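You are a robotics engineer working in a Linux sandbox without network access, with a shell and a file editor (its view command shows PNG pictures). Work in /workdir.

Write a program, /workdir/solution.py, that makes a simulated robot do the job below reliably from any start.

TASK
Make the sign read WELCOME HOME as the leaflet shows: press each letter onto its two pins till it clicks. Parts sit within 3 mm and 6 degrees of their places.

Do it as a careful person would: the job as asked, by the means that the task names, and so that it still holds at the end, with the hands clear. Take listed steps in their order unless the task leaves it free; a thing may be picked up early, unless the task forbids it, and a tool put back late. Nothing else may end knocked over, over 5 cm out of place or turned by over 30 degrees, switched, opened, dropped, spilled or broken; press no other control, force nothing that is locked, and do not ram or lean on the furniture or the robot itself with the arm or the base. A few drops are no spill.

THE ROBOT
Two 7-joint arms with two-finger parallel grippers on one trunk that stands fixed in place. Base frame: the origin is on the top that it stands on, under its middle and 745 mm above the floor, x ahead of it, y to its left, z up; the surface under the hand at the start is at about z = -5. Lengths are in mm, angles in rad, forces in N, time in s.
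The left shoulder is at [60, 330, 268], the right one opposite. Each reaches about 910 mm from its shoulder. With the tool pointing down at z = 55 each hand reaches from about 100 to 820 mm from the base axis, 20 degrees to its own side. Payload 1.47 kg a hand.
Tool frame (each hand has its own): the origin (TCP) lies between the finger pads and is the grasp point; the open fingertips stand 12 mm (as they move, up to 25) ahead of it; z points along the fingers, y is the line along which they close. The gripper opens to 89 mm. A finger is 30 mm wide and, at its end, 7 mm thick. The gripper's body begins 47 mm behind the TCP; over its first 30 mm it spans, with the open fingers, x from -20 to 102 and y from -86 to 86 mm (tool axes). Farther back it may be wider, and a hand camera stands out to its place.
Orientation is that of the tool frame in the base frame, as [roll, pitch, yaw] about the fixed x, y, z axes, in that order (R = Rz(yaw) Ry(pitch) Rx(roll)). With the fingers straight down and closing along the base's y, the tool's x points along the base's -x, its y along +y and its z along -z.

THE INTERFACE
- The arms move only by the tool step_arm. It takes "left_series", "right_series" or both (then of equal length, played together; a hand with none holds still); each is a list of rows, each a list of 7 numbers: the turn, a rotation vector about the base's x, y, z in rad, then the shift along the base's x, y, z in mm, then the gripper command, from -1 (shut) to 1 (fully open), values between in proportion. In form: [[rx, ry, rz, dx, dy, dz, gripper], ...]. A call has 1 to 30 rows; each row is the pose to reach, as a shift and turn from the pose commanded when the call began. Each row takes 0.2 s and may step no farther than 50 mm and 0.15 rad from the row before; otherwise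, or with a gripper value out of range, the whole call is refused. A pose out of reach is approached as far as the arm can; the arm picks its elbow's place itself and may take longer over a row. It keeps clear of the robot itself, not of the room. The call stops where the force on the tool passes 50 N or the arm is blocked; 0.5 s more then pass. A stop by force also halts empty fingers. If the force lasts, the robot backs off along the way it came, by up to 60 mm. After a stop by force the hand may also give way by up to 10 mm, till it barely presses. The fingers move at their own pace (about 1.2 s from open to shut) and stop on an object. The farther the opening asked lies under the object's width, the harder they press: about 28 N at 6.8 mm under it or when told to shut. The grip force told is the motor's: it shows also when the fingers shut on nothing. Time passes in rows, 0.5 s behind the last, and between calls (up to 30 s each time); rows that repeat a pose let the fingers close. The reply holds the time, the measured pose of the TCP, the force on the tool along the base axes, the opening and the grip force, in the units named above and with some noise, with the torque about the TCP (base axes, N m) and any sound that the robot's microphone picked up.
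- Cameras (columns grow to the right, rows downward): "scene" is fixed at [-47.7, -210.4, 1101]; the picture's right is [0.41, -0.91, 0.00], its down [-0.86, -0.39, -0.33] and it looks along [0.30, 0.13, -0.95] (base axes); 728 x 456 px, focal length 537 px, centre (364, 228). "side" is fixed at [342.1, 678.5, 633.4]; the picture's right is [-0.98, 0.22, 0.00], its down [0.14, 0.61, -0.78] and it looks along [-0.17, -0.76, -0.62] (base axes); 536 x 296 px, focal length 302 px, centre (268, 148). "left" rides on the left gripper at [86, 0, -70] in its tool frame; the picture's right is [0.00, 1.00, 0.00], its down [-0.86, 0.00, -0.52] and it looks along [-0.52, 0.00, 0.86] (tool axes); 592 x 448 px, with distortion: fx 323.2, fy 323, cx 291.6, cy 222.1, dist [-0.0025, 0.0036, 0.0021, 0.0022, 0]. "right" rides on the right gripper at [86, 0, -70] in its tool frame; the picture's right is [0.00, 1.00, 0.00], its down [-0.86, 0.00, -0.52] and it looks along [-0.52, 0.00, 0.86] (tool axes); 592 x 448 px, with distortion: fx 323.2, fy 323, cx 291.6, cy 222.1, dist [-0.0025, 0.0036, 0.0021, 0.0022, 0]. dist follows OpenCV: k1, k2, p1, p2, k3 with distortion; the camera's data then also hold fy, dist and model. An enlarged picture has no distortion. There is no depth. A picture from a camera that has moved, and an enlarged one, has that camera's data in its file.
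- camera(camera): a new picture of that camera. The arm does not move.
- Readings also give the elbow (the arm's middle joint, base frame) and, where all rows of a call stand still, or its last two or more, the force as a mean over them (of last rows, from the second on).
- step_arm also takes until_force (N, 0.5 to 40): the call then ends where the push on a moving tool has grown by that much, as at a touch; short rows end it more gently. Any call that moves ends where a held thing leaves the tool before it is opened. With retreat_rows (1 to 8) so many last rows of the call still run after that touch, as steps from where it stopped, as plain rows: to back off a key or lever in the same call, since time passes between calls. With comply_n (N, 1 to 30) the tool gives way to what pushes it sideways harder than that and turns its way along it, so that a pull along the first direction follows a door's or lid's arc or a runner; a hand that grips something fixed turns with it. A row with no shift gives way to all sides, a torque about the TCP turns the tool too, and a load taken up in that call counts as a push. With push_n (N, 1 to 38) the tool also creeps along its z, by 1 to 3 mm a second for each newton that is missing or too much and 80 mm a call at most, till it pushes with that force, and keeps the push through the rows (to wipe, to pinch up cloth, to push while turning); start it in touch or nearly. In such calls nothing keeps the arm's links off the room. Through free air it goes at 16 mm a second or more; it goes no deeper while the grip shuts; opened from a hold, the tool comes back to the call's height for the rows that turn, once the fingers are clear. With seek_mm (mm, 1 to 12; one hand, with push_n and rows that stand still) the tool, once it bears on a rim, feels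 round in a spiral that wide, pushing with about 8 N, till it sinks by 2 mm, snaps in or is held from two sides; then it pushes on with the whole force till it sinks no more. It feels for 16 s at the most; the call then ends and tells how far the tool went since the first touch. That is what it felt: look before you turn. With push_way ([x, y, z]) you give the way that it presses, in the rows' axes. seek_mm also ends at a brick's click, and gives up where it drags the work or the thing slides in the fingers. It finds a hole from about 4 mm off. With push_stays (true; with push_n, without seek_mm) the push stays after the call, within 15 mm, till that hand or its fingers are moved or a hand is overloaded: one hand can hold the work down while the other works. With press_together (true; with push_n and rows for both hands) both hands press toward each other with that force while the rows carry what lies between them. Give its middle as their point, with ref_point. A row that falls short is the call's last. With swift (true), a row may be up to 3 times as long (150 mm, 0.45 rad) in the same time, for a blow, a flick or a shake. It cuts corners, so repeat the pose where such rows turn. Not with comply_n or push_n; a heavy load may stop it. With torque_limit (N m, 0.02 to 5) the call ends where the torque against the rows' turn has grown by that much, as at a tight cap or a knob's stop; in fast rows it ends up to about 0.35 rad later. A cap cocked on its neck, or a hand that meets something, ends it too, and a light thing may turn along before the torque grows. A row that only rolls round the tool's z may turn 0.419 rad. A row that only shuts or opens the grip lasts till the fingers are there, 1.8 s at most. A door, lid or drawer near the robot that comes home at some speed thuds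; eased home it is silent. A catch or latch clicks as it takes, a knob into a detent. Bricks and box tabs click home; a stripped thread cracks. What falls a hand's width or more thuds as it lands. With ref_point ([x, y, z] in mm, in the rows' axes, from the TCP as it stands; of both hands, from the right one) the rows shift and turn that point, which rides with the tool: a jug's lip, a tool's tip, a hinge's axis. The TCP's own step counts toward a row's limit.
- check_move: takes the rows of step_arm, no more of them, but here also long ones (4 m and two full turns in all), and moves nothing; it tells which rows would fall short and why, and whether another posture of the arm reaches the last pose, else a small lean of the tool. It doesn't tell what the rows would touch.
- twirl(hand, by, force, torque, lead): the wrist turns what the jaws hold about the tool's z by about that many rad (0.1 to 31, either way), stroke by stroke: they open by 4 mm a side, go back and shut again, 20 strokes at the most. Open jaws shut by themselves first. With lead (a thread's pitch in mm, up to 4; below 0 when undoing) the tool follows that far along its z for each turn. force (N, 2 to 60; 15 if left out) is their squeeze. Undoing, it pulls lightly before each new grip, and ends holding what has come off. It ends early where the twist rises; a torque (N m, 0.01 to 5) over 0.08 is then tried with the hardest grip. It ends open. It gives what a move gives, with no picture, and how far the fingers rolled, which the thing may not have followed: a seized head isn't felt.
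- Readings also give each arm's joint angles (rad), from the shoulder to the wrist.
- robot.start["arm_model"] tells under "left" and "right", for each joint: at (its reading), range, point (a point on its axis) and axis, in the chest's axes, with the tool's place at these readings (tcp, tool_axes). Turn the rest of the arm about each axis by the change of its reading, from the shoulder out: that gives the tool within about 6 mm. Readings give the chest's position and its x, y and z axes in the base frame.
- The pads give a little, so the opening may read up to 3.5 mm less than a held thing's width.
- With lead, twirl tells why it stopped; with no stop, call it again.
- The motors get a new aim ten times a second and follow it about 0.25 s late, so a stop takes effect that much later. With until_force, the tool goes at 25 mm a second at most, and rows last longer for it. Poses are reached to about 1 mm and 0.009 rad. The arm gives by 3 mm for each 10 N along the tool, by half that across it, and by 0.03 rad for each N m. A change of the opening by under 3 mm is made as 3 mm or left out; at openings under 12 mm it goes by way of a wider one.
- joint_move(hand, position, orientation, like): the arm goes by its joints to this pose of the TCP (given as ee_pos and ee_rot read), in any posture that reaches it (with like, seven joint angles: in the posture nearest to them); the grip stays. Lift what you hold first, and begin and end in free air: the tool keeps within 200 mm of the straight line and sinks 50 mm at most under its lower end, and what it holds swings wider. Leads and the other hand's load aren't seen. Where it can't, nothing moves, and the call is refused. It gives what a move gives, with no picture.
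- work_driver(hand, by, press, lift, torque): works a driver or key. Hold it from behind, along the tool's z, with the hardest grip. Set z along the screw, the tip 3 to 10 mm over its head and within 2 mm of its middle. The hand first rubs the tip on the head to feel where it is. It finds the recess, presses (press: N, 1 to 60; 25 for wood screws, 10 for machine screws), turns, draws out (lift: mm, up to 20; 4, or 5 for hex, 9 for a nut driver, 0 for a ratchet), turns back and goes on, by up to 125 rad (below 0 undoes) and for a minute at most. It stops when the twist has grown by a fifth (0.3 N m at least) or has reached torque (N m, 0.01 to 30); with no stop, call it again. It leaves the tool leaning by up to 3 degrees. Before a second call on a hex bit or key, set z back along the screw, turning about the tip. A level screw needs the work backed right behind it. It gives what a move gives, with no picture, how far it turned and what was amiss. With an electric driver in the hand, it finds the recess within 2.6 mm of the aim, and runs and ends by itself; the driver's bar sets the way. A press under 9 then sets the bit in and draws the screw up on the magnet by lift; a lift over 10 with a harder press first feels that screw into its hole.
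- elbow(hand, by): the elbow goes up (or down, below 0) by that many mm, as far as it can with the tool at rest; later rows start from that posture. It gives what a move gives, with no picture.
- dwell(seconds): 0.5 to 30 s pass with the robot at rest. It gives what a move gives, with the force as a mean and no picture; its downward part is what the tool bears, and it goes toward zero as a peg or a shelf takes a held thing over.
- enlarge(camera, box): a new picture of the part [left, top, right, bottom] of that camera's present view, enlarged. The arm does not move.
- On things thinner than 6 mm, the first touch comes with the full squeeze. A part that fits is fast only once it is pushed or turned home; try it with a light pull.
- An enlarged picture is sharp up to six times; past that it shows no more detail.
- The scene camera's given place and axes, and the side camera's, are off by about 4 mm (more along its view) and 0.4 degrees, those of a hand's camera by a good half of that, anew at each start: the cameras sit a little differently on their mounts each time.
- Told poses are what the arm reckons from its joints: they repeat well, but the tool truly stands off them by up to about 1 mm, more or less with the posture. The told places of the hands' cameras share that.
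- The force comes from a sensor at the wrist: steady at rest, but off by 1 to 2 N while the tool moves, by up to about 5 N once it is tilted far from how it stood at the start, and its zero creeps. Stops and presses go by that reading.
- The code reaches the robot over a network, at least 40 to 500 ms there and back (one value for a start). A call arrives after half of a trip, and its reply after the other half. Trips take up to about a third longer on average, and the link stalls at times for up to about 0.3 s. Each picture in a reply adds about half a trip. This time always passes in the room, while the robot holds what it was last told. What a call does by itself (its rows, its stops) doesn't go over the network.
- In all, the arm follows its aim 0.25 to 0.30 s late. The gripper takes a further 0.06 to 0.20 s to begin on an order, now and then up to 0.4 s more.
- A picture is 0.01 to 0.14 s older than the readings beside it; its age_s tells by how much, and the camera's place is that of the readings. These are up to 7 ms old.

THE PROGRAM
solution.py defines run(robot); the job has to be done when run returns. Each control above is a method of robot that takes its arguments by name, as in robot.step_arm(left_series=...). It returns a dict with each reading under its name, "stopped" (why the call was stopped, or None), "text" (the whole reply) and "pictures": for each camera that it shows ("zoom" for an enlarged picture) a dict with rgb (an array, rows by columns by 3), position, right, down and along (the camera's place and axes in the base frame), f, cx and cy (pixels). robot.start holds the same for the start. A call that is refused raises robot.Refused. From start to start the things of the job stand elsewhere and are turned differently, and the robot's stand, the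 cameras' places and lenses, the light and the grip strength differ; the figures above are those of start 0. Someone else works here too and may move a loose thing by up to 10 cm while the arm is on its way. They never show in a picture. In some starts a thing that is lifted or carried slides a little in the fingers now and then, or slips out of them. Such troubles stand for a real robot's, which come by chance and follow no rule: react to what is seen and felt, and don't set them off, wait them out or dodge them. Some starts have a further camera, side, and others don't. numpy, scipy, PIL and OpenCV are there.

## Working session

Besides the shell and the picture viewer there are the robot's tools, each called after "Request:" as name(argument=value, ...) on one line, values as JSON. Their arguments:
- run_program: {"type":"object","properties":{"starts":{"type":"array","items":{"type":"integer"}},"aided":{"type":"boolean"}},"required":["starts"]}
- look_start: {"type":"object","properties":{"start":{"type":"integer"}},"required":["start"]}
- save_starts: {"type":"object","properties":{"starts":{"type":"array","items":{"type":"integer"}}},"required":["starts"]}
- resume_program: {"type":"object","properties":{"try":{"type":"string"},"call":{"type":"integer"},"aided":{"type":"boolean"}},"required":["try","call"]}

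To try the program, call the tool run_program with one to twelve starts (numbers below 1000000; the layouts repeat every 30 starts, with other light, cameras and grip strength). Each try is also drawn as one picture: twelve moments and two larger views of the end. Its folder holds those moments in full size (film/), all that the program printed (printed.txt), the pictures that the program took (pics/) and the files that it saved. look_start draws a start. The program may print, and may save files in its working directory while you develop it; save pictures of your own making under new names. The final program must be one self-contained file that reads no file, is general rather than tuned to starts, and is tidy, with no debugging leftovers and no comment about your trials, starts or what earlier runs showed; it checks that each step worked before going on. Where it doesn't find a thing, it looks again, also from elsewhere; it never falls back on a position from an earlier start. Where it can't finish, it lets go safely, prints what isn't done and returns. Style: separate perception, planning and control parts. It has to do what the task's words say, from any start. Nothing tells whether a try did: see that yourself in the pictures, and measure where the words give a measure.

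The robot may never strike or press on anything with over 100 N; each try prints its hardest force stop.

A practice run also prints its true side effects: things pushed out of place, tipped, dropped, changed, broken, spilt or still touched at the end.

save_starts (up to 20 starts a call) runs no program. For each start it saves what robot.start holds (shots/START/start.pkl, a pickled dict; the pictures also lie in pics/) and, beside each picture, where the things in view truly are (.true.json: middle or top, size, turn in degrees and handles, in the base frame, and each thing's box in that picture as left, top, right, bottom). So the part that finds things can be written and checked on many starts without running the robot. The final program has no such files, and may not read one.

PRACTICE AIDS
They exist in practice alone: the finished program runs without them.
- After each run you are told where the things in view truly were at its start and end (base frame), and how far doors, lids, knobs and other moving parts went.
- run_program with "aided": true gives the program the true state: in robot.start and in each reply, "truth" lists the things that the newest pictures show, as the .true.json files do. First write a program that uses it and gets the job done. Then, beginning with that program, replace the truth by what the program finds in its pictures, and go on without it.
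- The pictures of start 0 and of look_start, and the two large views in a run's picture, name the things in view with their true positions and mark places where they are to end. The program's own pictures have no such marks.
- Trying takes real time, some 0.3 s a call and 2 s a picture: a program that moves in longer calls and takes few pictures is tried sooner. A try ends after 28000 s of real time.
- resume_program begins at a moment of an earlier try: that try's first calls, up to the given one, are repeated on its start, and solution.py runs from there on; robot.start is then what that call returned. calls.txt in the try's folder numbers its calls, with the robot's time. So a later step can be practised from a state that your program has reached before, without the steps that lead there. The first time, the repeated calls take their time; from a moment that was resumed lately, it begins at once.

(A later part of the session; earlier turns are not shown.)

```bash
cd /workdir && ls && wc -l src/*.py dev/extra.py && cat src/50_task.py
```

```text
__pycache__
build.sh
dev
pics
runs
shots
solution.py
src
start0
   140 src/00_head.py
   171 src/10_models.py
   106 src/11_arm.py
   158 src/20_view.py
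    68 src/21_scene.py
    96 src/22_pins.py
   119 src/23_letters.py
   190 src/24_world.py
   471 src/30_plan.py
   115 src/40_control.py
   362 src/50_task.py
    48 dev/extra.py
  2044 total
# ======================================================================================
# Task
# ======================================================================================

class Job:
    TOUCH_FORCE, PIN_FORCE, PRESS_FORCE = 5.0, 4.0, 38.0
    TRIES, ROUNDS = 10, 2

    def __init__(self, robot):
        self.arms = Arms(robot)
        self.eyes = Eyes(robot, self.arms)
        self.world = self.eyes.world
        self.planner = Planner(self.world, {hand: self.arms.joints(hand) for hand in HANDS})
        self.clicked = set()

    # Getting about

    def move(self, hand, goal):
        """Takes an arm to a posture, planning anew where a leg is refused or ends off the route."""
        arms = self.arms
        riding = hand_spheres(arms.opening(hand))
        laden = arms.load is not None and arms.load.hand == hand
        if laden:
            riding = np.r_[riding, arms.load.shape.spheres(inverse(arms.load.tool))]
        for care in range(5):
            if unlikeness(arms.joints(hand), goal).item() < 8:
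                return
            room = Room(hand, self.world, arms.joints(OTHER[hand]))
            if all(self.reach(hand, stop) for stop in Router(room, riding, arms.joints(hand), goal, laden, care).route()):
                return
        raise Trouble("the arm does not take the posture asked")

    def reach(self, hand, joints):
        try:
            self.arms.go_by_joints(hand, joints)
        except Refusal:
            print('  REFUSED', self.arms.joints(hand), joints, agility(joints), __import__('sys').exc_info()[1])  #DBG
            return False
        return unlikeness(self.arms.joints(hand), joints).item() < 60

    def park(self, hand):
        if unlikeness(self.arms.joints(hand), self.planner.parking[hand]).item() > 40:
            self.move(hand, self.planner.parking[hand])

    def go_to(self, stance):
        self.park(OTHER[stance.hand])
        self.move(stance.hand, stance.joints)

    def rise(self, hand):
        """Takes a hand that is down among the things back to where it travels; straight up, over the board."""
        tool = self.arms.tool(hand)
        lack = self.world.table[2, 3] + self.planner.CARRY_HEIGHT + 20 - tool[2, 3]
        if lack > 8:
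            self.arms.glide(hand, shift(z=lack + 5) @ tool if self.world.on_board(tool) else tool @ shift(z=-lack - 5))

    # Looking

    def look_at(self, spot, distance):
        """Brings a hand's camera over a spot; tells which hand that is, if any."""
        points = spot + at_height(np.r_[circle(30, 6), circle(80, 6)])
        for stance in self.planner.viewpoints(spot, points, np.ones(len(points)), distance)[:1]:
            self.go_to(stance)
            self.arms.set_fingers(stance.hand, FULL_OPENING)
            return stance.hand
        return None

    def survey_board(self, ways_round=(0.0,)):
        pins = apply(self.world.board, self.world.free_pins())
        stances = self.planner.viewpoints(pins.mean(0), pins, np.ones(len(pins)), 270)[:6]
        for stance in sorted(stances, key=lambda stance: bool(self.arms.load) and stance.hand == self.arms.load.hand):
            self.go_to(stance)
            if self.eyes.locate_board(stance.hand, ways_round):
                return True
        return False

    def find_board_anew(self, ways_round=(0.0,)):
        for hand in HANDS:
            self.park(hand)
        self.eyes.spot_board()
        if not self.survey_board(ways_round):
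            raise Trouble("the board's pins are not to be seen")

    def search(self, shape):
        """Looks for a letter: over what is unseen of the table, then on the board, then everywhere again."""
        world = self.world
        if self.scan_table(shape):
            return
        for x in (-140, 0, 140):
            if self.find_fallen(shape, apply(world.board, (x, 0, 0))):
                return
        world.unseen[:] = True
        for hand in HANDS:
            self.park(hand)
        self.eyes.look("scene")
        if not self.scan_table(shape):
            raise Trouble("no such letter is to be seen")

    def scan_table(self, shape):
        world = self.world
        for _ in range(14):
            cells = world.cells[world.unseen]
            if world.loose_of(shape) or not len(cells):
                break
            weights = np.exp(-np.linalg.norm(cells - world.board[:3, 3], axis=1) / 200)
            target = cells[(np.exp(-(spatial.distance.cdist(cells, cells) / 100) ** 2) @ weights).argmax()]
            print(' search', shape.name, len(cells), target)  #DBG
            for stance in self.planner.viewpoints(target, cells, weights, 300)[:1]:
                self.go_to(stance)
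                self.arms.set_fingers(stance.hand, FULL_OPENING)
                self.eyes.look(stance.hand)
            world.unseen &= np.linalg.norm(world.cells - target, axis=1) > 45
        return bool(world.loose_of(shape))

    def find_fallen(self, shape, spot, distance=230):
        """Looks round a spot for one more letter of a shape, however it lies."""
        known = len(self.world.loose_of(shape))
        hand = self.look_at(spot, distance)
        if hand:
            self.eyes.look_for_fallen(hand, shape, spot)
        return len(self.world.loose_of(shape)) > known

    def measure_load(self):
        """Sees how the letter lies in the fingers now; returns the picture."""
        arms, load = self.arms, self.arms.load
        view = self.eyes.close_up(load.hand)
        tool = arms.tool(load.hand)
        pose, support = find_held_letter(view, load.shape, tool, arms.opening(load.hand), arms.load_pose())
        print('  held', round(support, 2), (load.tool @ inverse(tool) @ pose)[:3, 3], np.degrees(turn_between(np.eye(4), load.tool @ inverse(tool) @ pose)), 'w', self.arms.opening(load.hand))  #DBG
        if support < 0.75:
            raise Trouble("it does not show in the fingers")
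        arms.load = replace(load, tool=inverse(pose) @ tool)
        return view

    # Handling letters

    def pick(self, slot):
        world, planner, arms = self.world, self.planner, self.arms
        for _ in range(8):
            self.search(slot.shape)
            plan = planner.pick(slot)
            vague = [letter for letter in world.loose_of(slot.shape) if letter.detail < 1.0]
            if not plan and vague:
                vague[0].detail = 1.0
                self.eyes.look(self.look_at(vague[0].pose[:3, 3], 220) or "scene")
                continue
            if not plan:
                raise Trouble("the fingers cannot get round it")
            cost, letter, hold, stance = plan
            print(' pick', letter.pose[:3, 3], round(np.degrees(yaw_of(letter.pose))), hold.hand, hold.shape.grips.index(hold.grip), 'lean', round(tilt_of(hold.tool), 1), 'play', hold.play, 'cost', round(cost, 1), round(stance.cost, 1))  #DBG
            if arms.asked[hold.hand] > hold.wide:
                arms.set_fingers(hold.hand, hold.wide)
            try:
                self.go_to(stance)
                arms.set_fingers(hold.hand, hold.wide)
                for seen, pose in self.eyes.look(hold.hand).items():
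                    pose = seen.shape.nearest_fit(pose, letter.pose)
                    if seen.shape is letter.shape and apart(pose, letter.pose) < 20 and angle_between(pose, letter.pose) < 0.2:
                        print('  seen', pose[:3, 3], round(seen.support, 2), round(tilt_of(pose), 3))  #DBG
                        stance = planner.table_stance(planner.room(hold.hand, seen), hold, pose, hold.wide, arms.joints(hold.hand))
                        if stance:
                            return self.grasp(seen, hold, stance)
                if letter in world.loose:
                    raise Trouble("it does not show from over it")
            except Trouble:
                planner.shun(hold)
                raise
        raise Trouble("it does not stay where it was seen")

    def grasp(self, letter, hold, stance):
        arms, hand = self.arms, hold.hand
        above, halfway, down = stance.poses
        arms.glide(hand, halfway, 1.5)
        if arms.feel_toward(hand, down, self.TOUCH_FORCE, 4.0) < 4.0:
            arms.set_fingers(hand, arms.SHUT)
            print('  grip', round(arms.opening(hand) - hold.grip.width, 1), arms.reading[hand + '_finger_force'], 'F', arms.reading[hand + '_wrist_force'], 'off', arms.way_to(hand, down)[3:])  #DBG
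            if abs(arms.opening(hand) - hold.grip.width) < 3.5:
                arms.load = hold
                self.world.loose.remove(letter)
            else:
                arms.set_fingers(hand, hold.wide)
        else: print('  STOP short', arms.way_to(hand, down)[3:], arms.reading['text'][:1500])  #DBG
        arms.glide(hand, above)
        if not arms.load:
            raise Trouble("the fingers did not get hold of it")

    def let_go(self):
        load, self.arms.load = self.arms.load, None
        self.arms.set_fingers(load.hand, load.loose)

    def lay_down(self, slot=None):
        """Lays the held letter on the table; with a slot, so that it can be taken in a hold that suits it."""
        arms, hand, shape = self.arms, self.arms.load.hand, self.arms.load.shape
        pose, stance = self.planner.lay_down(arms.load, slot)
        print(' lay', pose[:3, 3], round(stance.cost, 1))  #DBG
        self.go_to(stance)
        with contextlib.suppress(Trouble):
            self.measure_load()
        tool = pose @ arms.load.tool
        arms.glide(hand, shift(z=30) @ tool)
        if arms.feel_toward(hand, shift(z=-4) @ tool, 3.0) > 15:
            self.world.unseen |= np.linalg.norm(self.world.cells - pose[:3, 3], axis=1) < 70
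            raise Trouble("something lies where it was to go")
        self.world.loose.append(Letter(shape, pose, detail=1.0))
        self.let_go()
        arms.glide(hand, arms.tool(hand) @ shift(z=-self.planner.CARRY_HEIGHT))

    def mount(self, slot, stance):
        """Lines the held letter up with its pins, slides it onto them and lets go."""
        arms, hand = self.arms, stance.hand
        print(' mount', round(stance.cost, 1))  #DBG
        self.go_to(stance)
        seat = self.eyes.locate_seat(self.measure_load(), slot)
        if seat is None:
            self.find_board_anew()
            raise Trouble("its pins were not where they had been")
        seat = slot.shape.nearest_fit(seat, arms.load_pose())
        tool = seat @ arms.load.tool
        arms.glide(hand, shift(z=self.planner.ENTRY_HEIGHT) @ tool, 0.8)
        print('  above', arms.way_to(hand, tool) * (57, 57, 57, 1, 1, 1))  #DBG
        arms.sounds = ""
        self.slide_on(hand, shift(z=1.0) @ tool)
        if not arms.clicked():
            self.measure_load()
            pose = arms.load_pose()
            print('  sits', (pose - seat)[:3, 3], np.degrees(turn_between(seat, pose)))  #DBG
            if apart(pose, seat) > 3.5 or (pose - seat)[2, 3] > 5.0 or angle_between(pose, seat) > 0.1:
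                raise Trouble("it did not slide onto its pins")
        self.world.filled.append(slot)
        self.let_go()
        self.rise(hand)

    def slide_on(self, hand, tool):
        """Lowers the tool to a pose, working the held letter over the pins' tips where it catches on them."""
        arms = self.arms
        for ease in (arms.wiggle, arms.wiggle, arms.seek):
            arms.feel_toward(hand, tool, self.PIN_FORCE, 2.0)
            print('  down', (inverse(tool) @ arms.tool(hand))[:3, 3], arms.reading[hand + '_wrist_force'])  #DBG
            if (arms.tool(hand) - tool)[2, 3] < 3.0:
                return
            ease(hand)

    def press(self, slot, hand):
        """Presses on a letter that sits on its pins till it clicks: between the pins, then over each."""
        arms = self.arms
        for share in (0.5, 0, 1, 0, 1):
            if arms.clicked():
                break
            stance = self.planner.press_stance(slot, share, hand)
            if stance:
                arms.set_fingers(stance.hand, arms.SHUT)
                self.go_to(stance)
                arms.glide(stance.hand, shift(z=10) @ stance.poses[1])
                arms.feel_toward(stance.hand, shift(z=-24) @ stance.poses[1], self.PRESS_FORCE, 1.2)
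                print('  tip press', share, stance.hand, arms.way_to(stance.hand, stance.poses[1])[3:], arms.reading[stance.hand + '_wrist_force'], bool(arms.reading['stopped']))  #DBG
                arms.glide(stance.hand, stance.poses[0])
        if arms.clicked():
            self.clicked.add(slot)
        else: print('  NO CLICK')  #DBG

    # The leaflet's steps

    def advance(self, slot, regrip):
        """Takes the next step toward having a slot's letter clicked onto its pins."""
        arms, planner = self.arms, self.planner
        if slot not in self.world.filled:
            if not arms.load:
                self.pick(slot)
            stance = None if regrip else planner.board_stance(planner.room(arms.load.hand), arms.load, slot)
            if not stance or stance.cost > min(planner.mounting_costs(slot).values()) + planner.REGRIP_COST:
                self.lay_down(slot)
                return False
            self.mount(slot, stance)
        self.press(slot, min(HANDS, key=lambda hand: apart(arms.tool(hand), self.world.seat(slot))))
        return True

    def recover(self):
        """Gets the hands clear after a trouble, and looks for a letter that has slipped out."""
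        arms, lost = self.arms, None
        if arms.load_is_lost():
            lost, spot, arms.load = arms.load, arms.load_pose()[:3, 3], None
        for hand in HANDS:
            self.rise(hand)
        if lost:
            spot[2] = self.world.table[2, 3] + LETTER_THICKNESS
            any(self.find_fallen(lost.shape, spot, distance) for distance in (230, 170))

    def fill(self, slot):
        misses = 0
        for _ in range(self.TRIES):
            try:
                self.recover()
                misses = misses if self.arms.load else 0
                if self.advance(slot, regrip=misses >= 3):
                    return
            except Trouble as trouble:
                print(f"Trouble with {slot.name}: {trouble}.")
                misses += 1

    def put_away(self):
        """Lays down what is still held, and takes both hands clear."""
        for _ in range(3):
            with contextlib.suppress(Trouble):
                self.recover()
                if self.arms.load:
                    self.lay_down()
                for hand in HANDS:
                    self.park(hand)
                return

    def inspect(self):
        """Looks the sign over, and counts the letters that do not show in their places as still to do."""
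        world = self.world
        doubtful = list(world.filled)
        for distance in (260, 200, 160, 230):
            if doubtful:
                spots = np.array([world.seat(slot)[:3, 3] for slot in doubtful])
                for stance in self.planner.viewpoints(spots.mean(0), spots, np.ones(len(spots)), distance)[:1]:
                    self.go_to(stance)
                    self.arms.set_fingers(stance.hand, FULL_OPENING)
                    view = self.eyes.view(stance.hand)
                    doubtful = [slot for slot in doubtful if not self.eyes.shows_mounted(view, slot)]
        print('RESULT', len(world.filled) - len(doubtful), len(self.clicked), self.arms.reading['time_s'])  #DBG
        for slot in doubtful:
            world.filled.remove(slot)
            self.clicked.discard(slot)

    def begin(self):
        either_way = (0.0, np.pi)
        if not self.survey_board(either_way):
            self.find_board_anew(either_way)
        self.eyes.locate_leaflet()
        print('board', self.world.board[:3, 3], np.degrees(yaw_of(self.world.board)), 'leaflet', self.world.leaflet[:3, 3], ''.join(l.shape.name for l in self.world.loose))  #DBG

    def to_do(self):
        return [slot for slot in SLOTS if slot not in self.clicked]

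    def work(self):
        for _ in range(self.ROUNDS):
            for slot in self.to_do():
                print('SLOT', slot.shape.name, self.arms.reading['time_s'])  #DBG
                self.fill(slot)
                if self.arms.load:
                    self.put_away()
            self.inspect()
            if not self.to_do():
                return
        raise Trouble("no further try is left")


def run(robot):
    try:
        job = Job(robot)
    except Trouble as trouble:
        print(f"No letter is put on: {trouble}.")
        return
    try:
        job.begin()
        job.work()
        print("The sign reads WELCOME HOME.")
    except Trouble as trouble:
        print(f"Not clicked on: {', '.join(slot.name for slot in job.to_do()) or 'nothing'} ({trouble}).")
    job.put_away()
```

```bash
cd /workdir && cat src/40_control.py src/24_world.py
```

```text
# ======================================================================================
# Control
# ======================================================================================

class Arms:
    """Moves the arms, and keeps their latest readings, what they hold and the sounds heard."""

    SHUT = 0.0

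    def __init__(self, robot):
        self.robot, self.reading = robot, robot.start
        self.asked = {hand: self.opening(hand) for hand in HANDS}
        self.load = None
        self.sounds = ""

    def tool(self, hand):
        return make_pose(Rotation.from_euler("xyz", self.reading[hand + "_ee_rot"]).as_matrix(),
                         self.reading[hand + "_ee_pos"])

    def joints(self, hand):
        return np.array(self.reading[hand + "_joint angles"])

    def opening(self, hand):
        return float(self.reading[hand + "_grip_width"])

    def load_pose(self):
        return self.tool(self.load.hand) @ inverse(self.load.tool)

    def load_is_lost(self):
        return self.load is not None and self.opening(self.load.hand) < self.load.grip.width - 8

    def clicked(self):
        return "snap" in self.sounds or "click" in self.sounds

    def listen(self, reply):
        self.sounds += str(reply.get("heard", ""))
        if reply.get('heard'): print('  heard', reply['heard'], reply['time_s'])  #DBG
        return reply

    def call(self, control, **arguments):
        """Runs one of the robot's controls; tells why it stopped early, if it did."""
        try:
            self.reading = self.listen(control(**arguments))
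        except self.robot.Refused as refusal:
            raise Refusal(f"the robot refused a move: {refusal}") from None
        if self.reading['stopped'] and 'as much as' not in self.reading['stopped'] and 'sank and bears' not in self.reading['stopped']: print('  STOP', self.reading['time_s'], self.reading['stopped'][:150])  #DBG
        if self.load_is_lost():
            raise Trouble("it slipped out of the fingers")
        return self.reading["stopped"]

    def rest(self):
        self.call(self.robot.dwell, seconds=0.5)

    def follow(self, hand, changes, **options):
        """Runs rows of turns and shifts, all from where the tool stands now."""
        command = min(1.0, 2 * self.asked[hand] / FULL_OPENING - 1)
        rows = [[*map(float, change), command] for change in changes]
        return self.call(self.robot.step_arm, **{hand + "_series": rows}, **options)

    def step(self, hand, change, count, **options):
        """Turns and shifts the tool by `change` in so many even rows."""
        return self.follow(hand, np.outer(np.arange(1, count + 1) / count, change), **options)

    def set_fingers(self, hand, opening):
        if abs(opening - self.asked[hand]) > 1.0:
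            self.asked[hand] = opening
            self.step(hand, np.zeros(6), 1)

    def way_to(self, hand, pose):
        now = self.tool(hand)
        return np.r_[turn_between(now, pose), pose[:3, 3] - now[:3, 3]]

    def head_for(self, hand, pose, stride, **options):
        way = self.way_to(hand, pose)
        count = np.ceil(max(np.linalg.norm(way[:3]) / 0.1, np.linalg.norm(way[3:]) / stride, 1))
        return self.step(hand, way, int(min(count, 30)), **options)

    def expect_free(self, stopped):
        """Checks the outcome of a move that was to touch nothing."""
        if stopped and "left the tool" in stopped:
            self.rest()
        elif stopped:
            raise Trouble(stopped)

    def glide(self, hand, pose, within=3.0):
        """Takes the tool straight to a pose nearby, through free air."""
        for _ in range(4):
            if np.linalg.norm(self.way_to(hand, pose) * (30, 30, 90, 1, 1, 0.3)) < within:
                return
            self.expect_free(self.head_for(hand, pose, 15.0))
        if np.linalg.norm(self.way_to(hand, pose)[3:]) > 3.0:
            raise Trouble("the arm falls short of a pose")

    def feel_toward(self, hand, pose, force, stride=2.5):
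        """Moves slowly toward a pose till the push grows by `force`; tells how far short of it the tool is."""
        self.head_for(hand, pose, stride, until_force=force)
        return float(np.linalg.norm(self.way_to(hand, pose)[3:]))

    def wiggle(self, hand):
        """Bears down lightly and rubs the load to and fro in a small star."""
        star = [(0, 0, 0.01 * np.sin(1.6 * k), 2.1 * np.cos(2.62 * k), 2.1 * np.sin(2.62 * k), 0) for k in range(6)]
        self.follow(hand, [*np.repeat(star, 2, 0), np.zeros(6)], push_n=3.5, push_way=[0, 0, -1])

    def seek(self, hand):
        """Bears down lightly and feels round in a spiral till the load sinks in."""
        self.step(hand, np.zeros(6), 2, push_n=5.0, seek_mm=2.5, push_way=[0, 0, -1])

    def go_by_joints(self, hand, joints):
        pose = tool_poses(hand, joints[None])[0]
        q0 = self.joints(hand)  #DBG
        self.expect_free(self.call(self.robot.joint_move, hand=hand, like=joints.tolist(), position=pose[:3, 3].tolist(),
                                   orientation=Rotation.from_matrix(pose[:3, :3]).as_euler("xyz").tolist()))
        print('   jm', hand, pose[:3, 3].round(), joints, 'off', unlikeness(self.joints(hand), joints).max().round(), 'dq', np.abs(q0 - joints).max().round(2), 't', self.reading['time_s'])  #DBG


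class World:
    """What is known of the things on the table."""

    def __init__(self, table, leaflet, board):
        self.table, self.leaflet, self.board = table, leaflet, board
        self.loose = []
        self.filled = []
        self.cells = apply(table, at_height(grid(*[np.arange(30 - h, h - 20, 30) for h in TABLE_HALF])))
        self.cells += (0, 0, LETTER_THICKNESS)
        feet = np.array([(0, 0, 0)] + [SHOULDER * MIRROR[hand] * (1, 1, 0) for hand in HANDS])
        self.cells = self.cells[(distance_to(self.leaflet_body(), self.cells) > 20)
                                & (np.linalg.norm(self.cells[:, None] - feet, axis=2).min(1) > 80)]
        self.unseen = np.ones(len(self.cells), bool)

    def set_board(self, board):
        """Takes a new pose of the board, which also tells how high the table is."""
        self.board = board
        self.table[2, 3] = self.leaflet[2, 3] = board[2, 3] - BOARD_THICKNESS

    def seat(self, slot):
        return self.board @ slot.pose

    def loose_of(self, shape):
        return [letter for letter in self.loose if letter.shape is shape]

    def free_pins(self):
        return np.array([slot.pins for slot in SLOTS if slot not in self.filled]).reshape(-1, 3)

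    def leaflet_body(self):
        half_x, half_y = LEAFLET_HALF
        return solid(self.leaflet, [(1, 0, 0, half_x), (-1, 0, 0, half_x), (0, 1, 0, half_y),
                                    (0, 0, 1, LEAFLET_CORNERS[:, 2].max() + 2),
                                    (*SHEET[:3, 2], SHEET[:3, 2] @ SHEET[:3, 3])])

    def walls(self):
        return [solid(self.table, [(-x, -y, 0, -np.abs((x, y)) @ TABLE_HALF - gap)])
                for (x, y), gap in WALL_GAPS.items()]

    def low_things(self, without=()):
        """The solids that stand on the table: plates, the board with its border, and letters."""
        half_x, half_y = BOARD_HALF
        rim = BORDER_WIDTH / 2
        things = [box(shift(*(SHOULDER * MIRROR[hand])[:2], -PLATE_HALF[2]), PLATE_HALF) for hand in HANDS]
        things.append(box(self.board @ shift(z=-BOARD_THICKNESS), (half_x, half_y, BOARD_THICKNESS)))
        for side in (-1, 1):
            things.append(box(self.board @ shift(x=side * (half_x - rim)), (rim, half_y, BORDER_HEIGHT)))
            things.append(box(self.board @ shift(y=side * (half_y - rim)), (half_x, rim, BORDER_HEIGHT)))
        things += [slot.shape.body(self.seat(slot)) for slot in self.filled if slot not in without]
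        return things + [letter.shape.body(letter.pose) for letter in self.loose if letter not in without]

    def on_board(self, pose):
        return (np.abs((inverse(self.board) @ pose)[:2, 3]) < BOARD_HALF).all()

    def on_table(self, pose):
        """Whether a letter in this pose lies flat on the bare table."""
        height = pose[2, 3] - self.table[2, 3]
        return tilt_of(pose) < 0.1 and height < LETTER_THICKNESS + 8 and not self.on_board(pose)

    def take_in(self, view, fallen=()):
        """Brings the loose letters, and what is still unseen, up to date with a picture.

        Returns the letters that it shows, each with its pose as seen from here.
        """
        flat = find_letters(view, self.table @ shift(z=LETTER_THICKNESS), TABLE_HALF)
        raised = [fit_freely(view, known.shape, known.pose) for known in self.loose if not self.on_table(known.pose)]
        seen = distinct([letter for letter in flat if not self.on_board(letter.pose)]
                        + [letter for letter in [*raised, *fallen] if letter.support > 0.7 and letter.detail > 1.0
                           and not self.on_table(letter.pose) and not self.is_mounted(letter)])
        poses = [letter.pose for letter in seen]
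        for k, letter in enumerate(seen):
            for known in self.loose:
                if (known.shape is letter.shape and known.detail > 1.3 * letter.detail
                        and apart(known.pose, letter.pose) < 6 / letter.detail
                        and angle_between(known.shape.nearest_fit(letter.pose, known.pose), known.pose) < 0.1):
                    seen[k] = known
        self.loose = seen + [known for known in self.loose
                             if all(apart(known.pose, letter.pose) > 30 for letter in seen)
                             and not in_plain_view(view, known.pose[None, :3, 3], 38)[0]]
        self.unseen &= ~in_plain_view(view, self.cells, 30)
        return dict(zip(seen, poses))

    def is_mounted(self, letter):
        return any(slot.shape is letter.shape and apart(letter.pose, self.seat(slot)) < 8 for slot in self.filled)


def in_plain_view(view, spots, radius):
    rays = view.eye - spots
    steep = rays[:, 2] > 0.6 * np.linalg.norm(rays, axis=1)
    return steep & view.shows(spots[:, None] + at_height(np.r_[circle(radius), circle(radius / 2)])).all(1)


class Eyes:
    """Takes pictures, and keeps the world up to date with them."""

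    AIMING_BOX = [20, 0, 572, 418]

    def __init__(self, robot, arms):
        self.robot, self.arms = robot, arms
        pictures = robot.start["pictures"]
        self.corrections = {hand: mount_correction(pictures[hand], arms.tool(hand), arms.opening(hand))[0]
                            for hand in HANDS}
        views = {camera: self.view_of(camera, picture) for camera, picture in pictures.items()}
        self.hand_views = [self.view_of(hand, pictures[hand]) for hand in HANDS]
        leaflet, leaflet_score = find_leaflet(views.values(), TABLE_LEVEL)
        for view in views.values():
            view.hide(apply(leaflet, LEAFLET_CORNERS * 1.04))
        table, _ = find_table(views.values(), leaflet)
        board, board_score = find_board(views.values(), table)
        if min(leaflet_score, board_score) < 0.15:
            raise Trouble("the cameras show no board or no leaflet")
        self.world = World(table, leaflet, board)
        for camera in ("scene",) + HANDS:
            self.world.take_in(views[camera])

    def view_of(self, camera, picture):
        return View(picture, robot_spheres(self.arms.reading), self.corrections.get(camera))

    def picture(self, camera):
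        return self.arms.listen(self.robot.camera(camera=camera))["pictures"][camera]

    def view(self, camera):
        view = self.view_of(camera, self.picture(camera))
        view.hide(apply(self.world.leaflet, LEAFLET_CORNERS * 1.01))
        return view

    def look(self, camera):
        return self.world.take_in(self.view(camera))

    def look_for_fallen(self, hand, shape, spot):
        view = self.view(hand)
        spots = at_height(spot[:2] + grid(*[(-80, 0, 80)] * 2), self.world.table[2, 3] + 2 * LETTER_THICKNESS)
        fallen = find_fallen_letters(view, shape, spots)
        print('  fallen', [(l.pose[:3, 3], round(tilt_of(l.pose), 2), round(l.support, 2)) for l in fallen])  #DBG
        self.world.take_in(view, fallen)

    def close_up(self, hand):
        """The fingers, what they hold and what lies before them."""
        self.arms.rest()
        picture = self.arms.listen(self.robot.enlarge(camera=hand, box=self.AIMING_BOX))["pictures"]["zoom"]
        return View(picture, correction=self.corrections[hand])

    def spot_board(self):
        """Finds about where the board lies now."""
        board, score = find_board([self.view("scene")], self.world.table)
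        if score > 0.15:
            self.world.set_board(min(board, board @ shift(yaw=np.pi), key=lambda way: angle_between(way, self.world.board)))

    def locate_board(self, hand, ways_round):
        """Finds the board's exact pose, and which way round it lies, from its pins."""
        picture, world = self.picture(hand), self.world
        view, pins = self.view_of(hand, picture), world.free_pins()
        self.hand_views.append(self.view_of(hand, picture))
        feet = find_pins(view, world.board[2, 3])
        turns = grid(ways_round, np.radians(np.arange(-6, 6.1, 1.5))).sum(1)
        board, count = match_pins(view, feet, world.board, pins, turns, 30)
        print('locate', len(feet), count)  #DBG
        if count < max(2, 0.55 * len(pins)):
            return False
        world.set_board(fit_pins(view, feet, board, pins, np.ones(len(pins)), (5.0, 0.1))[0])
        view.hide(apply(world.leaflet, LEAFLET_CORNERS * 1.04))
        world.take_in(view)
        return True

    def locate_leaflet(self):
        leaflet, score = find_leaflet(self.hand_views, self.world.table[2, 3], self.world.leaflet)
        if score > 0.12:
            self.world.leaflet = leaflet

    def locate_seat(self, view, slot):
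        """Where a slot's letter has to go, as this very picture shows its two pins."""
        world = self.world
        pins, feet = world.free_pins(), find_pins(view, world.board[2, 3])
        own = np.linalg.norm(pins[:, None] - slot.pins, axis=2).min(1) < 0.1
        board, count = match_pins(view, feet, world.board, pins, [0.0], 10)
        if count < max(2, len(feet) - 1):
            return None
        board, misses = fit_pins(view, feet, board, pins, np.where(own, 0.8, 0.4), (0.7, 0.008))
        print('  seat', len(feet), count, 'miss', misses[own], 'moved', (board @ slot.pose - world.seat(slot))[:3, 3], round(np.degrees(yaw_of(board) - yaw_of(world.board)), 2))  #DBG
        if misses[own].max() > 0.8 and (misses < 1.2).sum() < 4:
            return None
        world.set_board(board)
        return world.seat(slot)

    def shows_mounted(self, view, slot):
        seat = self.world.seat(slot)
        pose, support = fit_letter(view, slot.shape, seat, (3, 3, 3, 0.02, 0.02, 0.05))
        print('  mounted', slot.shape.name, round(support, 2), (pose - seat)[:3, 3], round(angle_between(pose, seat), 3))  #DBG
        return support > 0.7 and np.linalg.norm((pose - seat)[:3, 3]) < 6 and angle_between(pose, seat) < 0.06
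```

```bash
cd /workdir && cat src/00_head.py src/10_models.py src/11_arm.py
```

```text
"""Makes the sign read WELCOME HOME by pressing each letter onto its two pins.

Parts of this file:
  geometry    poses and convex solids
  models      the letters, the board, the leaflet, the table and the arms
  perception  finds those things in pictures
  planning    postures, grips and collision-free routes
  control     the arms' moves, picking and pressing
  task        the leaflet's steps, with their checks and recoveries

Lengths are in mm, angles in rad, forces in N. Poses are 4 x 4 matrices in the base frame.
"""
import contextlib
import functools
import itertools
from dataclasses import dataclass, replace

import cv2
import numpy as np
from scipy import ndimage, optimize, spatial
from scipy.spatial.transform import Rotation

HANDS = ("left", "right")
OTHER = {"left": "right", "right": "left"}


class Trouble(Exception):
    """A step did not work out."""


class Refusal(Trouble):
    """The robot did not take a move."""


# ======================================================================================
# Geometry
# ======================================================================================

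def rot_z(angle):
    angle = np.asarray(angle, float)
    c, s, o = np.cos(angle), np.sin(angle), np.zeros_like(angle)
    return np.stack([c, -s, o, s, c, o, o, o, o + 1], -1).reshape(angle.shape + (3, 3))


def rot_y(angle):
    angle = np.asarray(angle, float)
    c, s, o = np.cos(angle), np.sin(angle), np.zeros_like(angle)
    return np.stack([c, o, s, o, o + 1, o, -s, o, c], -1).reshape(angle.shape + (3, 3))


def make_pose(axes, place):
    pose = np.eye(4)
    pose[:3, :3], pose[:3, 3] = axes, place
    return pose


def shift(x=0.0, y=0.0, z=0.0, yaw=0.0):
    return make_pose(rot_z(yaw), (x, y, z))


def turn(rotation_vector):
    return make_pose(Rotation.from_rotvec(rotation_vector).as_matrix(), 0.0)


def inverse(pose):
    return make_pose(pose[:3, :3].T, -pose[:3, :3].T @ pose[:3, 3])


def apply(pose, points):
    return np.asarray(points, float) @ pose[:3, :3].T + pose[:3, 3]


def at_height(points, z=0.0):
    points = np.asarray(points, float)
    return np.concatenate([points, np.full(points.shape[:-1] + (1,), z)], -1)


def yaw_of(pose):
    return float(np.arctan2(pose[1, 0], pose[0, 0]))


def tilt_of(pose):
    """Angle between the pose's z axis and the vertical, whichever way up it is."""
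    return float(np.arccos(min(1.0, abs(pose[2, 2]))))


def turn_between(start, end):
    return Rotation.from_matrix(end[:3, :3] @ start[:3, :3].T).as_rotvec()


def angle_between(a, b):
    return float(np.linalg.norm(turn_between(a, b)))


def apart(a, b):
    """Level distance between two poses."""
    return float(np.linalg.norm(a[:2, 3] - b[:2, 3]))


def grid(*axes):
    """All combinations of the given values, one to a row."""
    return np.stack(np.meshgrid(*axes, indexing="ij"), -1).reshape(-1, len(axes)).astype(float)


def circle(radius, count=16):
    angles = np.arange(count) * 2 * np.pi / count
    return radius * np.c_[np.cos(angles), np.sin(angles)]


def rectangle(half_x, half_y):
    return np.array([(-1, -1), (1, -1), (1, 1), (-1, 1)]) * np.array([half_x, half_y], float)


def edge_samples(polygon, spacing):
    """Points along a polygon, and the normals that point to the right of its course."""
    points, normals = [], []
    for a, b in zip(polygon, np.roll(polygon, -1, 0)):
        length = np.linalg.norm(b - a)
        count = int(round(length / spacing))
        points += [a + (b - a) * (i + 1) / (count + 1) for i in range(count)]
        normals += [np.array([b[1] - a[1], a[0] - b[0]]) / length for _ in range(count)]
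    return np.array(points), np.array(normals)


def solid(pose, faces):
    """A convex solid as rows (normal, offset), from such rows in the pose's own frame."""
    faces = np.array(faces, float)
    normals = faces[:, :3] @ pose[:3, :3].T
    return np.c_[normals, faces[:, 3] + normals @ pose[:3, 3]]


def box(pose, half_size):
    return solid(pose, np.c_[np.r_[np.eye(3), -np.eye(3)], np.tile(half_size, 2)])


def distance_to(body, points):
    beyond = points @ body[:, :3].T - body[:, 3]
    return np.sqrt((np.maximum(beyond, 0) ** 2).sum(-1)) + np.minimum(beyond.max(-1), 0)


# ======================================================================================
# Models
# ======================================================================================

LETTER_THICKNESS = 16.0
LETTER_HEIGHT = 49.4
HOLE_RADIUS = 2.5


@dataclass(frozen=True)
class Grip:
    """Where the pads meet a letter, in the letter's frame. With no yaw, they close on its head and foot."""
    x: float
    y: float
    yaw: float
    width: float
    cost: float = 0.0
    in_notch: bool = False
    firm: bool = True


def corner_grips(outline):
    """Grips across a letter's two diagonals, for drawing it out of a tight spot."""
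    grips = []
    for diagonal in ((1, 1.05), (-1, 1.05)):
        low, high = outline[np.argsort(outline @ diagonal)[[0, -1]]]
        grips.append(Grip(*(low + high) / 2, -np.arctan2(*(high - low)), np.linalg.norm(high - low), 3.0, firm=False))
    return grips


class Shape:
    """A letter. Its frame lies in the middle of its upper face, with x along the text."""

    def __init__(self, name, outline, holes, grips, counter=None, fits=(0.0,)):
        self.name = name
        self.outline = np.array(outline, float)
        self.counter = None if counter is None else np.array(counter, float)
        self.holes = np.array(holes, float)
        self.grips = grips + corner_grips(self.outline)
        self.fits = fits
        self.half = np.abs(self.outline).max(0)
        rings = [self.outline] if counter is None else [self.outline, self.counter]
        self.face = cv2.fillPoly(np.zeros((320, 320), np.uint8), [np.int32(4 * ring + 160.5) for ring in rings], 1)

    @functools.cache
    def rims(self, spacing, holes=True):
        """Points on the edges of the upper face, with normals that point off the wood."""
        parts = [edge_samples(self.outline, spacing)]
        if self.counter is not None:
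            parts.append(edge_samples(self.counter[::-1], spacing))
        if holes:
            ring = circle(1.0, int(20 / spacing))
            parts += [(hole + HOLE_RADIUS * ring, -ring) for hole in self.holes]
        return tuple(at_height(np.concatenate(part)) for part in zip(*parts))

    def covers(self, points):
        cells = np.clip(4 * points[..., :2] + 160.5, 0, 319).astype(int)
        return self.face[cells[..., 1], cells[..., 0]] > 0

    def spheres(self, pose):
        radius = LETTER_THICKNESS / 2
        centres = at_height(grid(*[np.linspace(-1, 1, 4)] * 2) * (self.half - 0.8 * radius), -radius)
        return at_height(apply(pose, centres), radius)

    def nearest_fit(self, pose, other):
        """Of the poses in which the letter looks as it does in `pose`, the one most like `other`."""
        return min((pose @ shift(yaw=yaw) for yaw in self.fits), key=lambda fit: angle_between(fit, other))

    def body(self, pose):
        return box(pose @ shift(z=-LETTER_THICKNESS / 2), (*self.half, LETTER_THICKNESS / 2))


def mirrored(points, sign):
    """An outline that goes on as its own mirror image."""
    return list(points) + [(x * sign[0], y * sign[1]) for x, y in points[::-1]]


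def letter_shapes():
    top, tall, across = LETTER_HEIGHT / 2, LETTER_HEIGHT, np.pi / 2
    sideways, downward = (-1, 1), (1, -1)
    outer = [(21.7, 10.8), (17.6, 20.6), (7.8, top)]
    inner = [(10.55, 10.0), (9.4, 12.8), (6.6, 14.0)]
    shapes = [
        Shape("W", mirrored([(0, -5.0), (7.5, -top), (19.3, -top), (28.65, top), (17.9, top),
                             (12.35, -7.0), (4.85, 13.75)], sideways),
              [(-21.25, 13.85), (21.25, 13.85)],
              [Grip(0, -5.5, 0, 38.5, in_notch=True), Grip(-18.6, 0, 0, tall, 1.0),
               Grip(18.6, 0, 0, tall, 1.0), Grip(0, 16, across, 57.3, 2.0)]),
        Shape("E", mirrored([(12.75, 4.9), (-6.4, 4.9), (-6.4, 14.25), (17.7, 14.25), (17.7, top),
                             (-17.7, top)], downward),
              [(-12.0, -18.25), (-12.0, 18.25)],
              [Grip(-6, 0, 0, tall), Grip(0, 14, across, 35.4, 0.8), Grip(0, -14, across, 35.4, 0.8)]),
        Shape("L", [(-16.7, -top), (16.7, -top), (16.7, -13.75), (-5.4, -13.75), (-5.4, top),
                    (-16.7, top)],
              [(-11.0, 17.8), (10.0, -19.2)],
              [Grip(-5, 0, 0, tall), Grip(0, -14, across, 33.4, 0.8)]),
        Shape("C", mirrored(mirrored(inner, sideways)[::-1] + [(10.55, 7.0), (21.7, 7.0)]
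                            + mirrored(outer, sideways), downward),
              [(-16.0, 0.0), (0.0, 19.3)],
              [Grip(-2, 0, 0, tall), Grip(0, 0, across, 43.4, 0.8)]),
        Shape("O", mirrored(mirrored(outer, sideways), downward),
              [(-16.0, 0.0), (16.0, 0.0)],
              [Grip(0, 0, 0, tall), Grip(0, 0, across, 43.4, 0.8)],
              counter=mirrored(mirrored(inner, sideways), downward), fits=(0.0, np.pi)),
        Shape("M", mirrored([(0, -14.6), (13.35, 4.95), (13.35, -top), (top, -top), (top, top),
                             (13.45, top), (0, 3.85)], sideways),
              [(-19.0, -16.85), (19.0, -16.85)],
              [Grip(0, -8, across, tall), Grip(-15, 0, 0, tall, 1.0), Grip(15, 0, 0, tall, 1.0)]),
        Shape("H", mirrored(mirrored([(19.7, top), (8.55, top), (8.55, 5.4)], sideways), downward),
              [(-14.0, 15.85), (14.0, -15.85)],
              [Grip(0, 0, 0, tall), Grip(0, 0, across, 39.4, 0.8)], fits=(0.0, np.pi)),
    ]
    return {shape.name: shape for shape in shapes}


SHAPES = letter_shapes()

# The board's frame lies in the middle of its teal face, with x along the text.
BOARD_HALF = (220.0, 92.0)
BOARD_THICKNESS = 16.0
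BORDER_WIDTH, BORDER_HEIGHT = 8.0, 3.0
PIN_HEIGHT = 10.0
PIN_HULL = np.concatenate([at_height(circle(r), z) for r, z in ((2.2, 0), (2.2, 7.2), (1.45, PIN_HEIGHT))])
ROW_OFFSET, LETTER_GAP = 41.5, 12.95


@dataclass(eq=False)
class Slot:
    """A letter's place on the board."""
    name: str
    shape: Shape
    pose: np.ndarray
    pins: np.ndarray


def board_slots():
    slots = []
    for word, y in (("WELCOME", ROW_OFFSET), ("HOME", -ROW_OFFSET)):
        shapes = [SHAPES[name] for name in word]
        x = -sum(shape.half[0] for shape in shapes) - LETTER_GAP * (len(word) - 1) / 2
        for number, shape in enumerate(shapes, 1):
            x += shape.half[0]
            slots.append(Slot(f"{shape.name} (letter {number} of {word})", shape, shift(x, y, LETTER_THICKNESS),
                              at_height(shape.holes + (x, y))))
            x += shape.half[0] + LETTER_GAP
    return slots


SLOTS = board_slots()
BOARD_CORNERS = at_height(rectangle(*BOARD_HALF))

# The leaflet leans back over its foot; its frame lies in the foot's middle, with y to the back.
LEAFLET_HALF = (210.0, 98.0)
LEAFLET_LEAN, LEAFLET_LENGTH = np.radians(60), 305.0
SHEET = shift(y=-LEAFLET_HALF[1]) @ turn((LEAFLET_LEAN, 0, 0)) @ shift(y=LEAFLET_LENGTH / 2)
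LEAFLET_CORNERS = np.r_[apply(SHEET, at_height(rectangle(LEAFLET_HALF[0], LEAFLET_LENGTH / 2))),
                        at_height(rectangle(*LEAFLET_HALF))[2:]]

# The table's frame lies in the middle of its top, with x to the right and y to the back.
TABLE_HALF = (625.0, 400.0)
WALL_GAPS = {(1, 0): 10.0, (0, 1): 10.0, (-1, 0): 350.0, (0, -1): 400.0}
TABLE_LEVEL = -5.0

FULL_OPENING = 88.9


def finger_reach(opening):
    """How far the fingertips stand ahead of the TCP; they swing on links 55 mm long."""
    return 25.3 - 55.0 + np.sqrt(55.0 ** 2 - (opening / 2 - 9.0) ** 2)


# The right arm with all joints at zero, from its shoulder. The left arm is its mirror image.
SHOULDER = np.array([60.0, -330.0, 268.0])
JOINT_POINTS = np.array([(0, 0, 0), (0, 0, 0), (0, 0, 293), (52.5, 0, 293), (-25, 0, 635.5),
                         (-25, 0, 635.5), (-101, 0, 732.5)], float)
TOOL_AT_ZERO = make_pose(np.diag([-1.0, -1.0, 1.0]), (-101, 0, 882.3))
JOINT_RANGE = np.array([(-3.054, 3.054), (-2.024, 2.059), (-3.054, 3.054), (-0.052, 3.159),
                        (-3.054, 3.054), (-1.5, 3.106), (-3.054, 3.054)])
MIRROR = {"left": np.array([1.0, -1.0, 1.0]), "right": np.ones(3)}
FINGERS_DOWN = np.diag([1.0, -1.0, -1.0, 1.0])
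CAMERA_MOUNT = shift(86, 0, -70) @ turn((0, -0.545, 0)) @ shift(yaw=np.pi / 2)
CAMERA_FIELD = (0.88, 0.66)
PLATE_HALF = (76.0, 76.0, 10.0)

# Capsules (end, end, radius) that wrap the arm's foot and its first six links.
LINK_CAPSULES = [
    [((0, 0, -250), (0, 0, -120), 48), ((-70, -10, -236), (-70, 10, -236), 20)],
    [((0, 0, -95), (0, 0, -25), 48), ((0, -8, 0), (0, 35, 0), 49)],
    [((0, 72, 0), (0, 72, 108), 48), ((0, 36, 108), (0, 36, 108), 47), ((0, 0, 105), (0, 0, 185), 44)],
    [((0, 0, 215), (20, 0, 270), 44), ((52, 24, 293), (52, -30, 293), 45)],
    [((52, -70, 293), (-25, -66, 378), 44), ((-25, -33, 378), (-25, -33, 378), 43),
     ((-25, 0, 378), (-25, 0, 460), 43)],
    [((-25, -5, 485), (-25, -5, 485), 42), ((-25, -35, 515), (-25, -60, 555), 33),
     ((-25, -60, 585), (-25, -58, 635), 38)],
    [((-25, -25, 635), (-25, 20, 635), 41), ((-63, 0, 640), (-63, 0, 640), 42),
     ((-101, 0, 630), (-101, 0, 700), 41)],
]
MAST_CAPSULES = [((0, 0, 0), (0, 0, 60), 49), ((-76, 0, 102), (40, 0, 102), 33),
                 ((-10, 0, 135), (-25, 0, 195), 27), ((-30, 0, 215), (-150, 0, 690), 22),
                 ((-140, -45, 800), (-140, 45, 800), 75)]


def beads(capsules, spacing=0.7):
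    """Spheres, as rows (centre, radius), that fill the capsules."""
    rows = []
    for a, b, radius in capsules:
        count = 1 + int(np.ceil(np.linalg.norm(np.subtract(b, a)) / (spacing * radius)))
        rows += [(*centre, radius) for centre in np.linspace(a, b, count)]
    return np.array(rows, float)


LINK_SPHERES = [beads(capsules) for capsules in LINK_CAPSULES]
LINK_STARTS = np.cumsum([0] + [len(spheres) for spheres in LINK_SPHERES])
MAST_SPHERES = beads(MAST_CAPSULES, 0.9)

# The robot keeps a hand out of this space round its own arm's foot, and round the other arm's.
OWN_FOOT = beads([((0, 0, -255), (0, 0, -255), 75), ((0, 0, -215), (0, 0, -185), 84), ((0, 0, -150), (0, 0, -150), 80),
                  ((0, 0, -110), (0, 0, -60), 73)]) + (*SHOULDER, 0)
OTHER_FOOT = beads([((0, 0, -220), (0, 0, 0), 150)]) + (*SHOULDER * MIRROR["left"], 0)


def hand_spheres(opening):
    """Spheres that wrap the gripper and its camera, in the tool's frame."""
    tip, pad = finger_reach(opening), opening / 2
    half = [(x, pad + 3.6, tip - back, 3.9) for x in (-12, -6, 0, 6, 12) for back in (3.9, 12)]
    half += [(x, pad + 10.5, tip - back, 3.9) for x in (-4.5, 4.5) for back in (12.6, 18)]
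    half += [(x, pad + 6, tip - back, 8) for x in (-8, 8) for back in (24, 35)]
    half += [(0, pad + 13, tip - 50, 18), (0, pad + 25, tip - 72, 18), (0, 28, -70, 24), (0, 18, -102, 36),
             (0, 40, -165, 14), (-44, 8, -122, 17), (-44, 8, -100, 17)]
    middle = [(0, 0, -70, 24), (0, 0, -135, 39), (0, 0, -160, 39),
              (92, 0, -83, 22), (66, 0, -100, 13), (48, 0, -112, 13)]
    return np.concatenate([half, np.array(half) * (1, -1, 1, 1), middle])


def link_frames(joints):
    """Axes and shifts that carry each part of the right arm from zero to the given postures."""
    axes = np.broadcast_to(np.eye(3), (len(joints), 3, 3))
    frames = [(axes, np.broadcast_to(SHOULDER, (len(joints), 3)))]
    for k, point in enumerate(JOINT_POINTS):
        axes, place = frames[-1]
        turned = axes @ (rot_y if k % 2 else rot_z)(joints[:, k])
        frames.append((turned, place + (axes - turned) @ point))
    return frames


def mirror_pose(hand, pose):
    sign = np.r_[MIRROR[hand], 1.0]
    return pose * sign * sign[:, None]


def tool_poses(hand, joints):
    axes, place = link_frames(joints)[-1]
    poses = np.tile(np.eye(4), (len(joints), 1, 1))
    poses[:, :3, :3], poses[:, :3, 3] = axes, place
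    return mirror_pose(hand, poses @ TOOL_AT_ZERO)


def arm_spheres(hand, joints, tool_spheres):
    """Centres (posture by sphere) and radii of the spheres of an arm and of what rides on its tool."""
    riding = np.c_[apply(TOOL_AT_ZERO, tool_spheres[:, :3] * MIRROR[hand]), tool_spheres[:, 3]]
    parts = LINK_SPHERES + [riding]
    centres = [part[:, :3] @ axes.transpose(0, 2, 1) + place[:, None]
               for part, (axes, place) in zip(parts, link_frames(joints))]
    return np.concatenate(centres, 1) * MIRROR[hand], np.concatenate(parts)[:, 3]


def standing_spheres(hand, joints, opening=FULL_OPENING):
    centres, radii = arm_spheres(hand, np.array([joints]), hand_spheres(opening))
    return np.c_[centres[0], radii]


def robot_spheres(reading):
    """Spheres that wrap the whole robot as it stands in a reading."""
    return np.concatenate([MAST_SPHERES] + [
        standing_spheres(hand, reading[hand + "_joint angles"], reading[hand + "_grip_width"]) for hand in HANDS])
```

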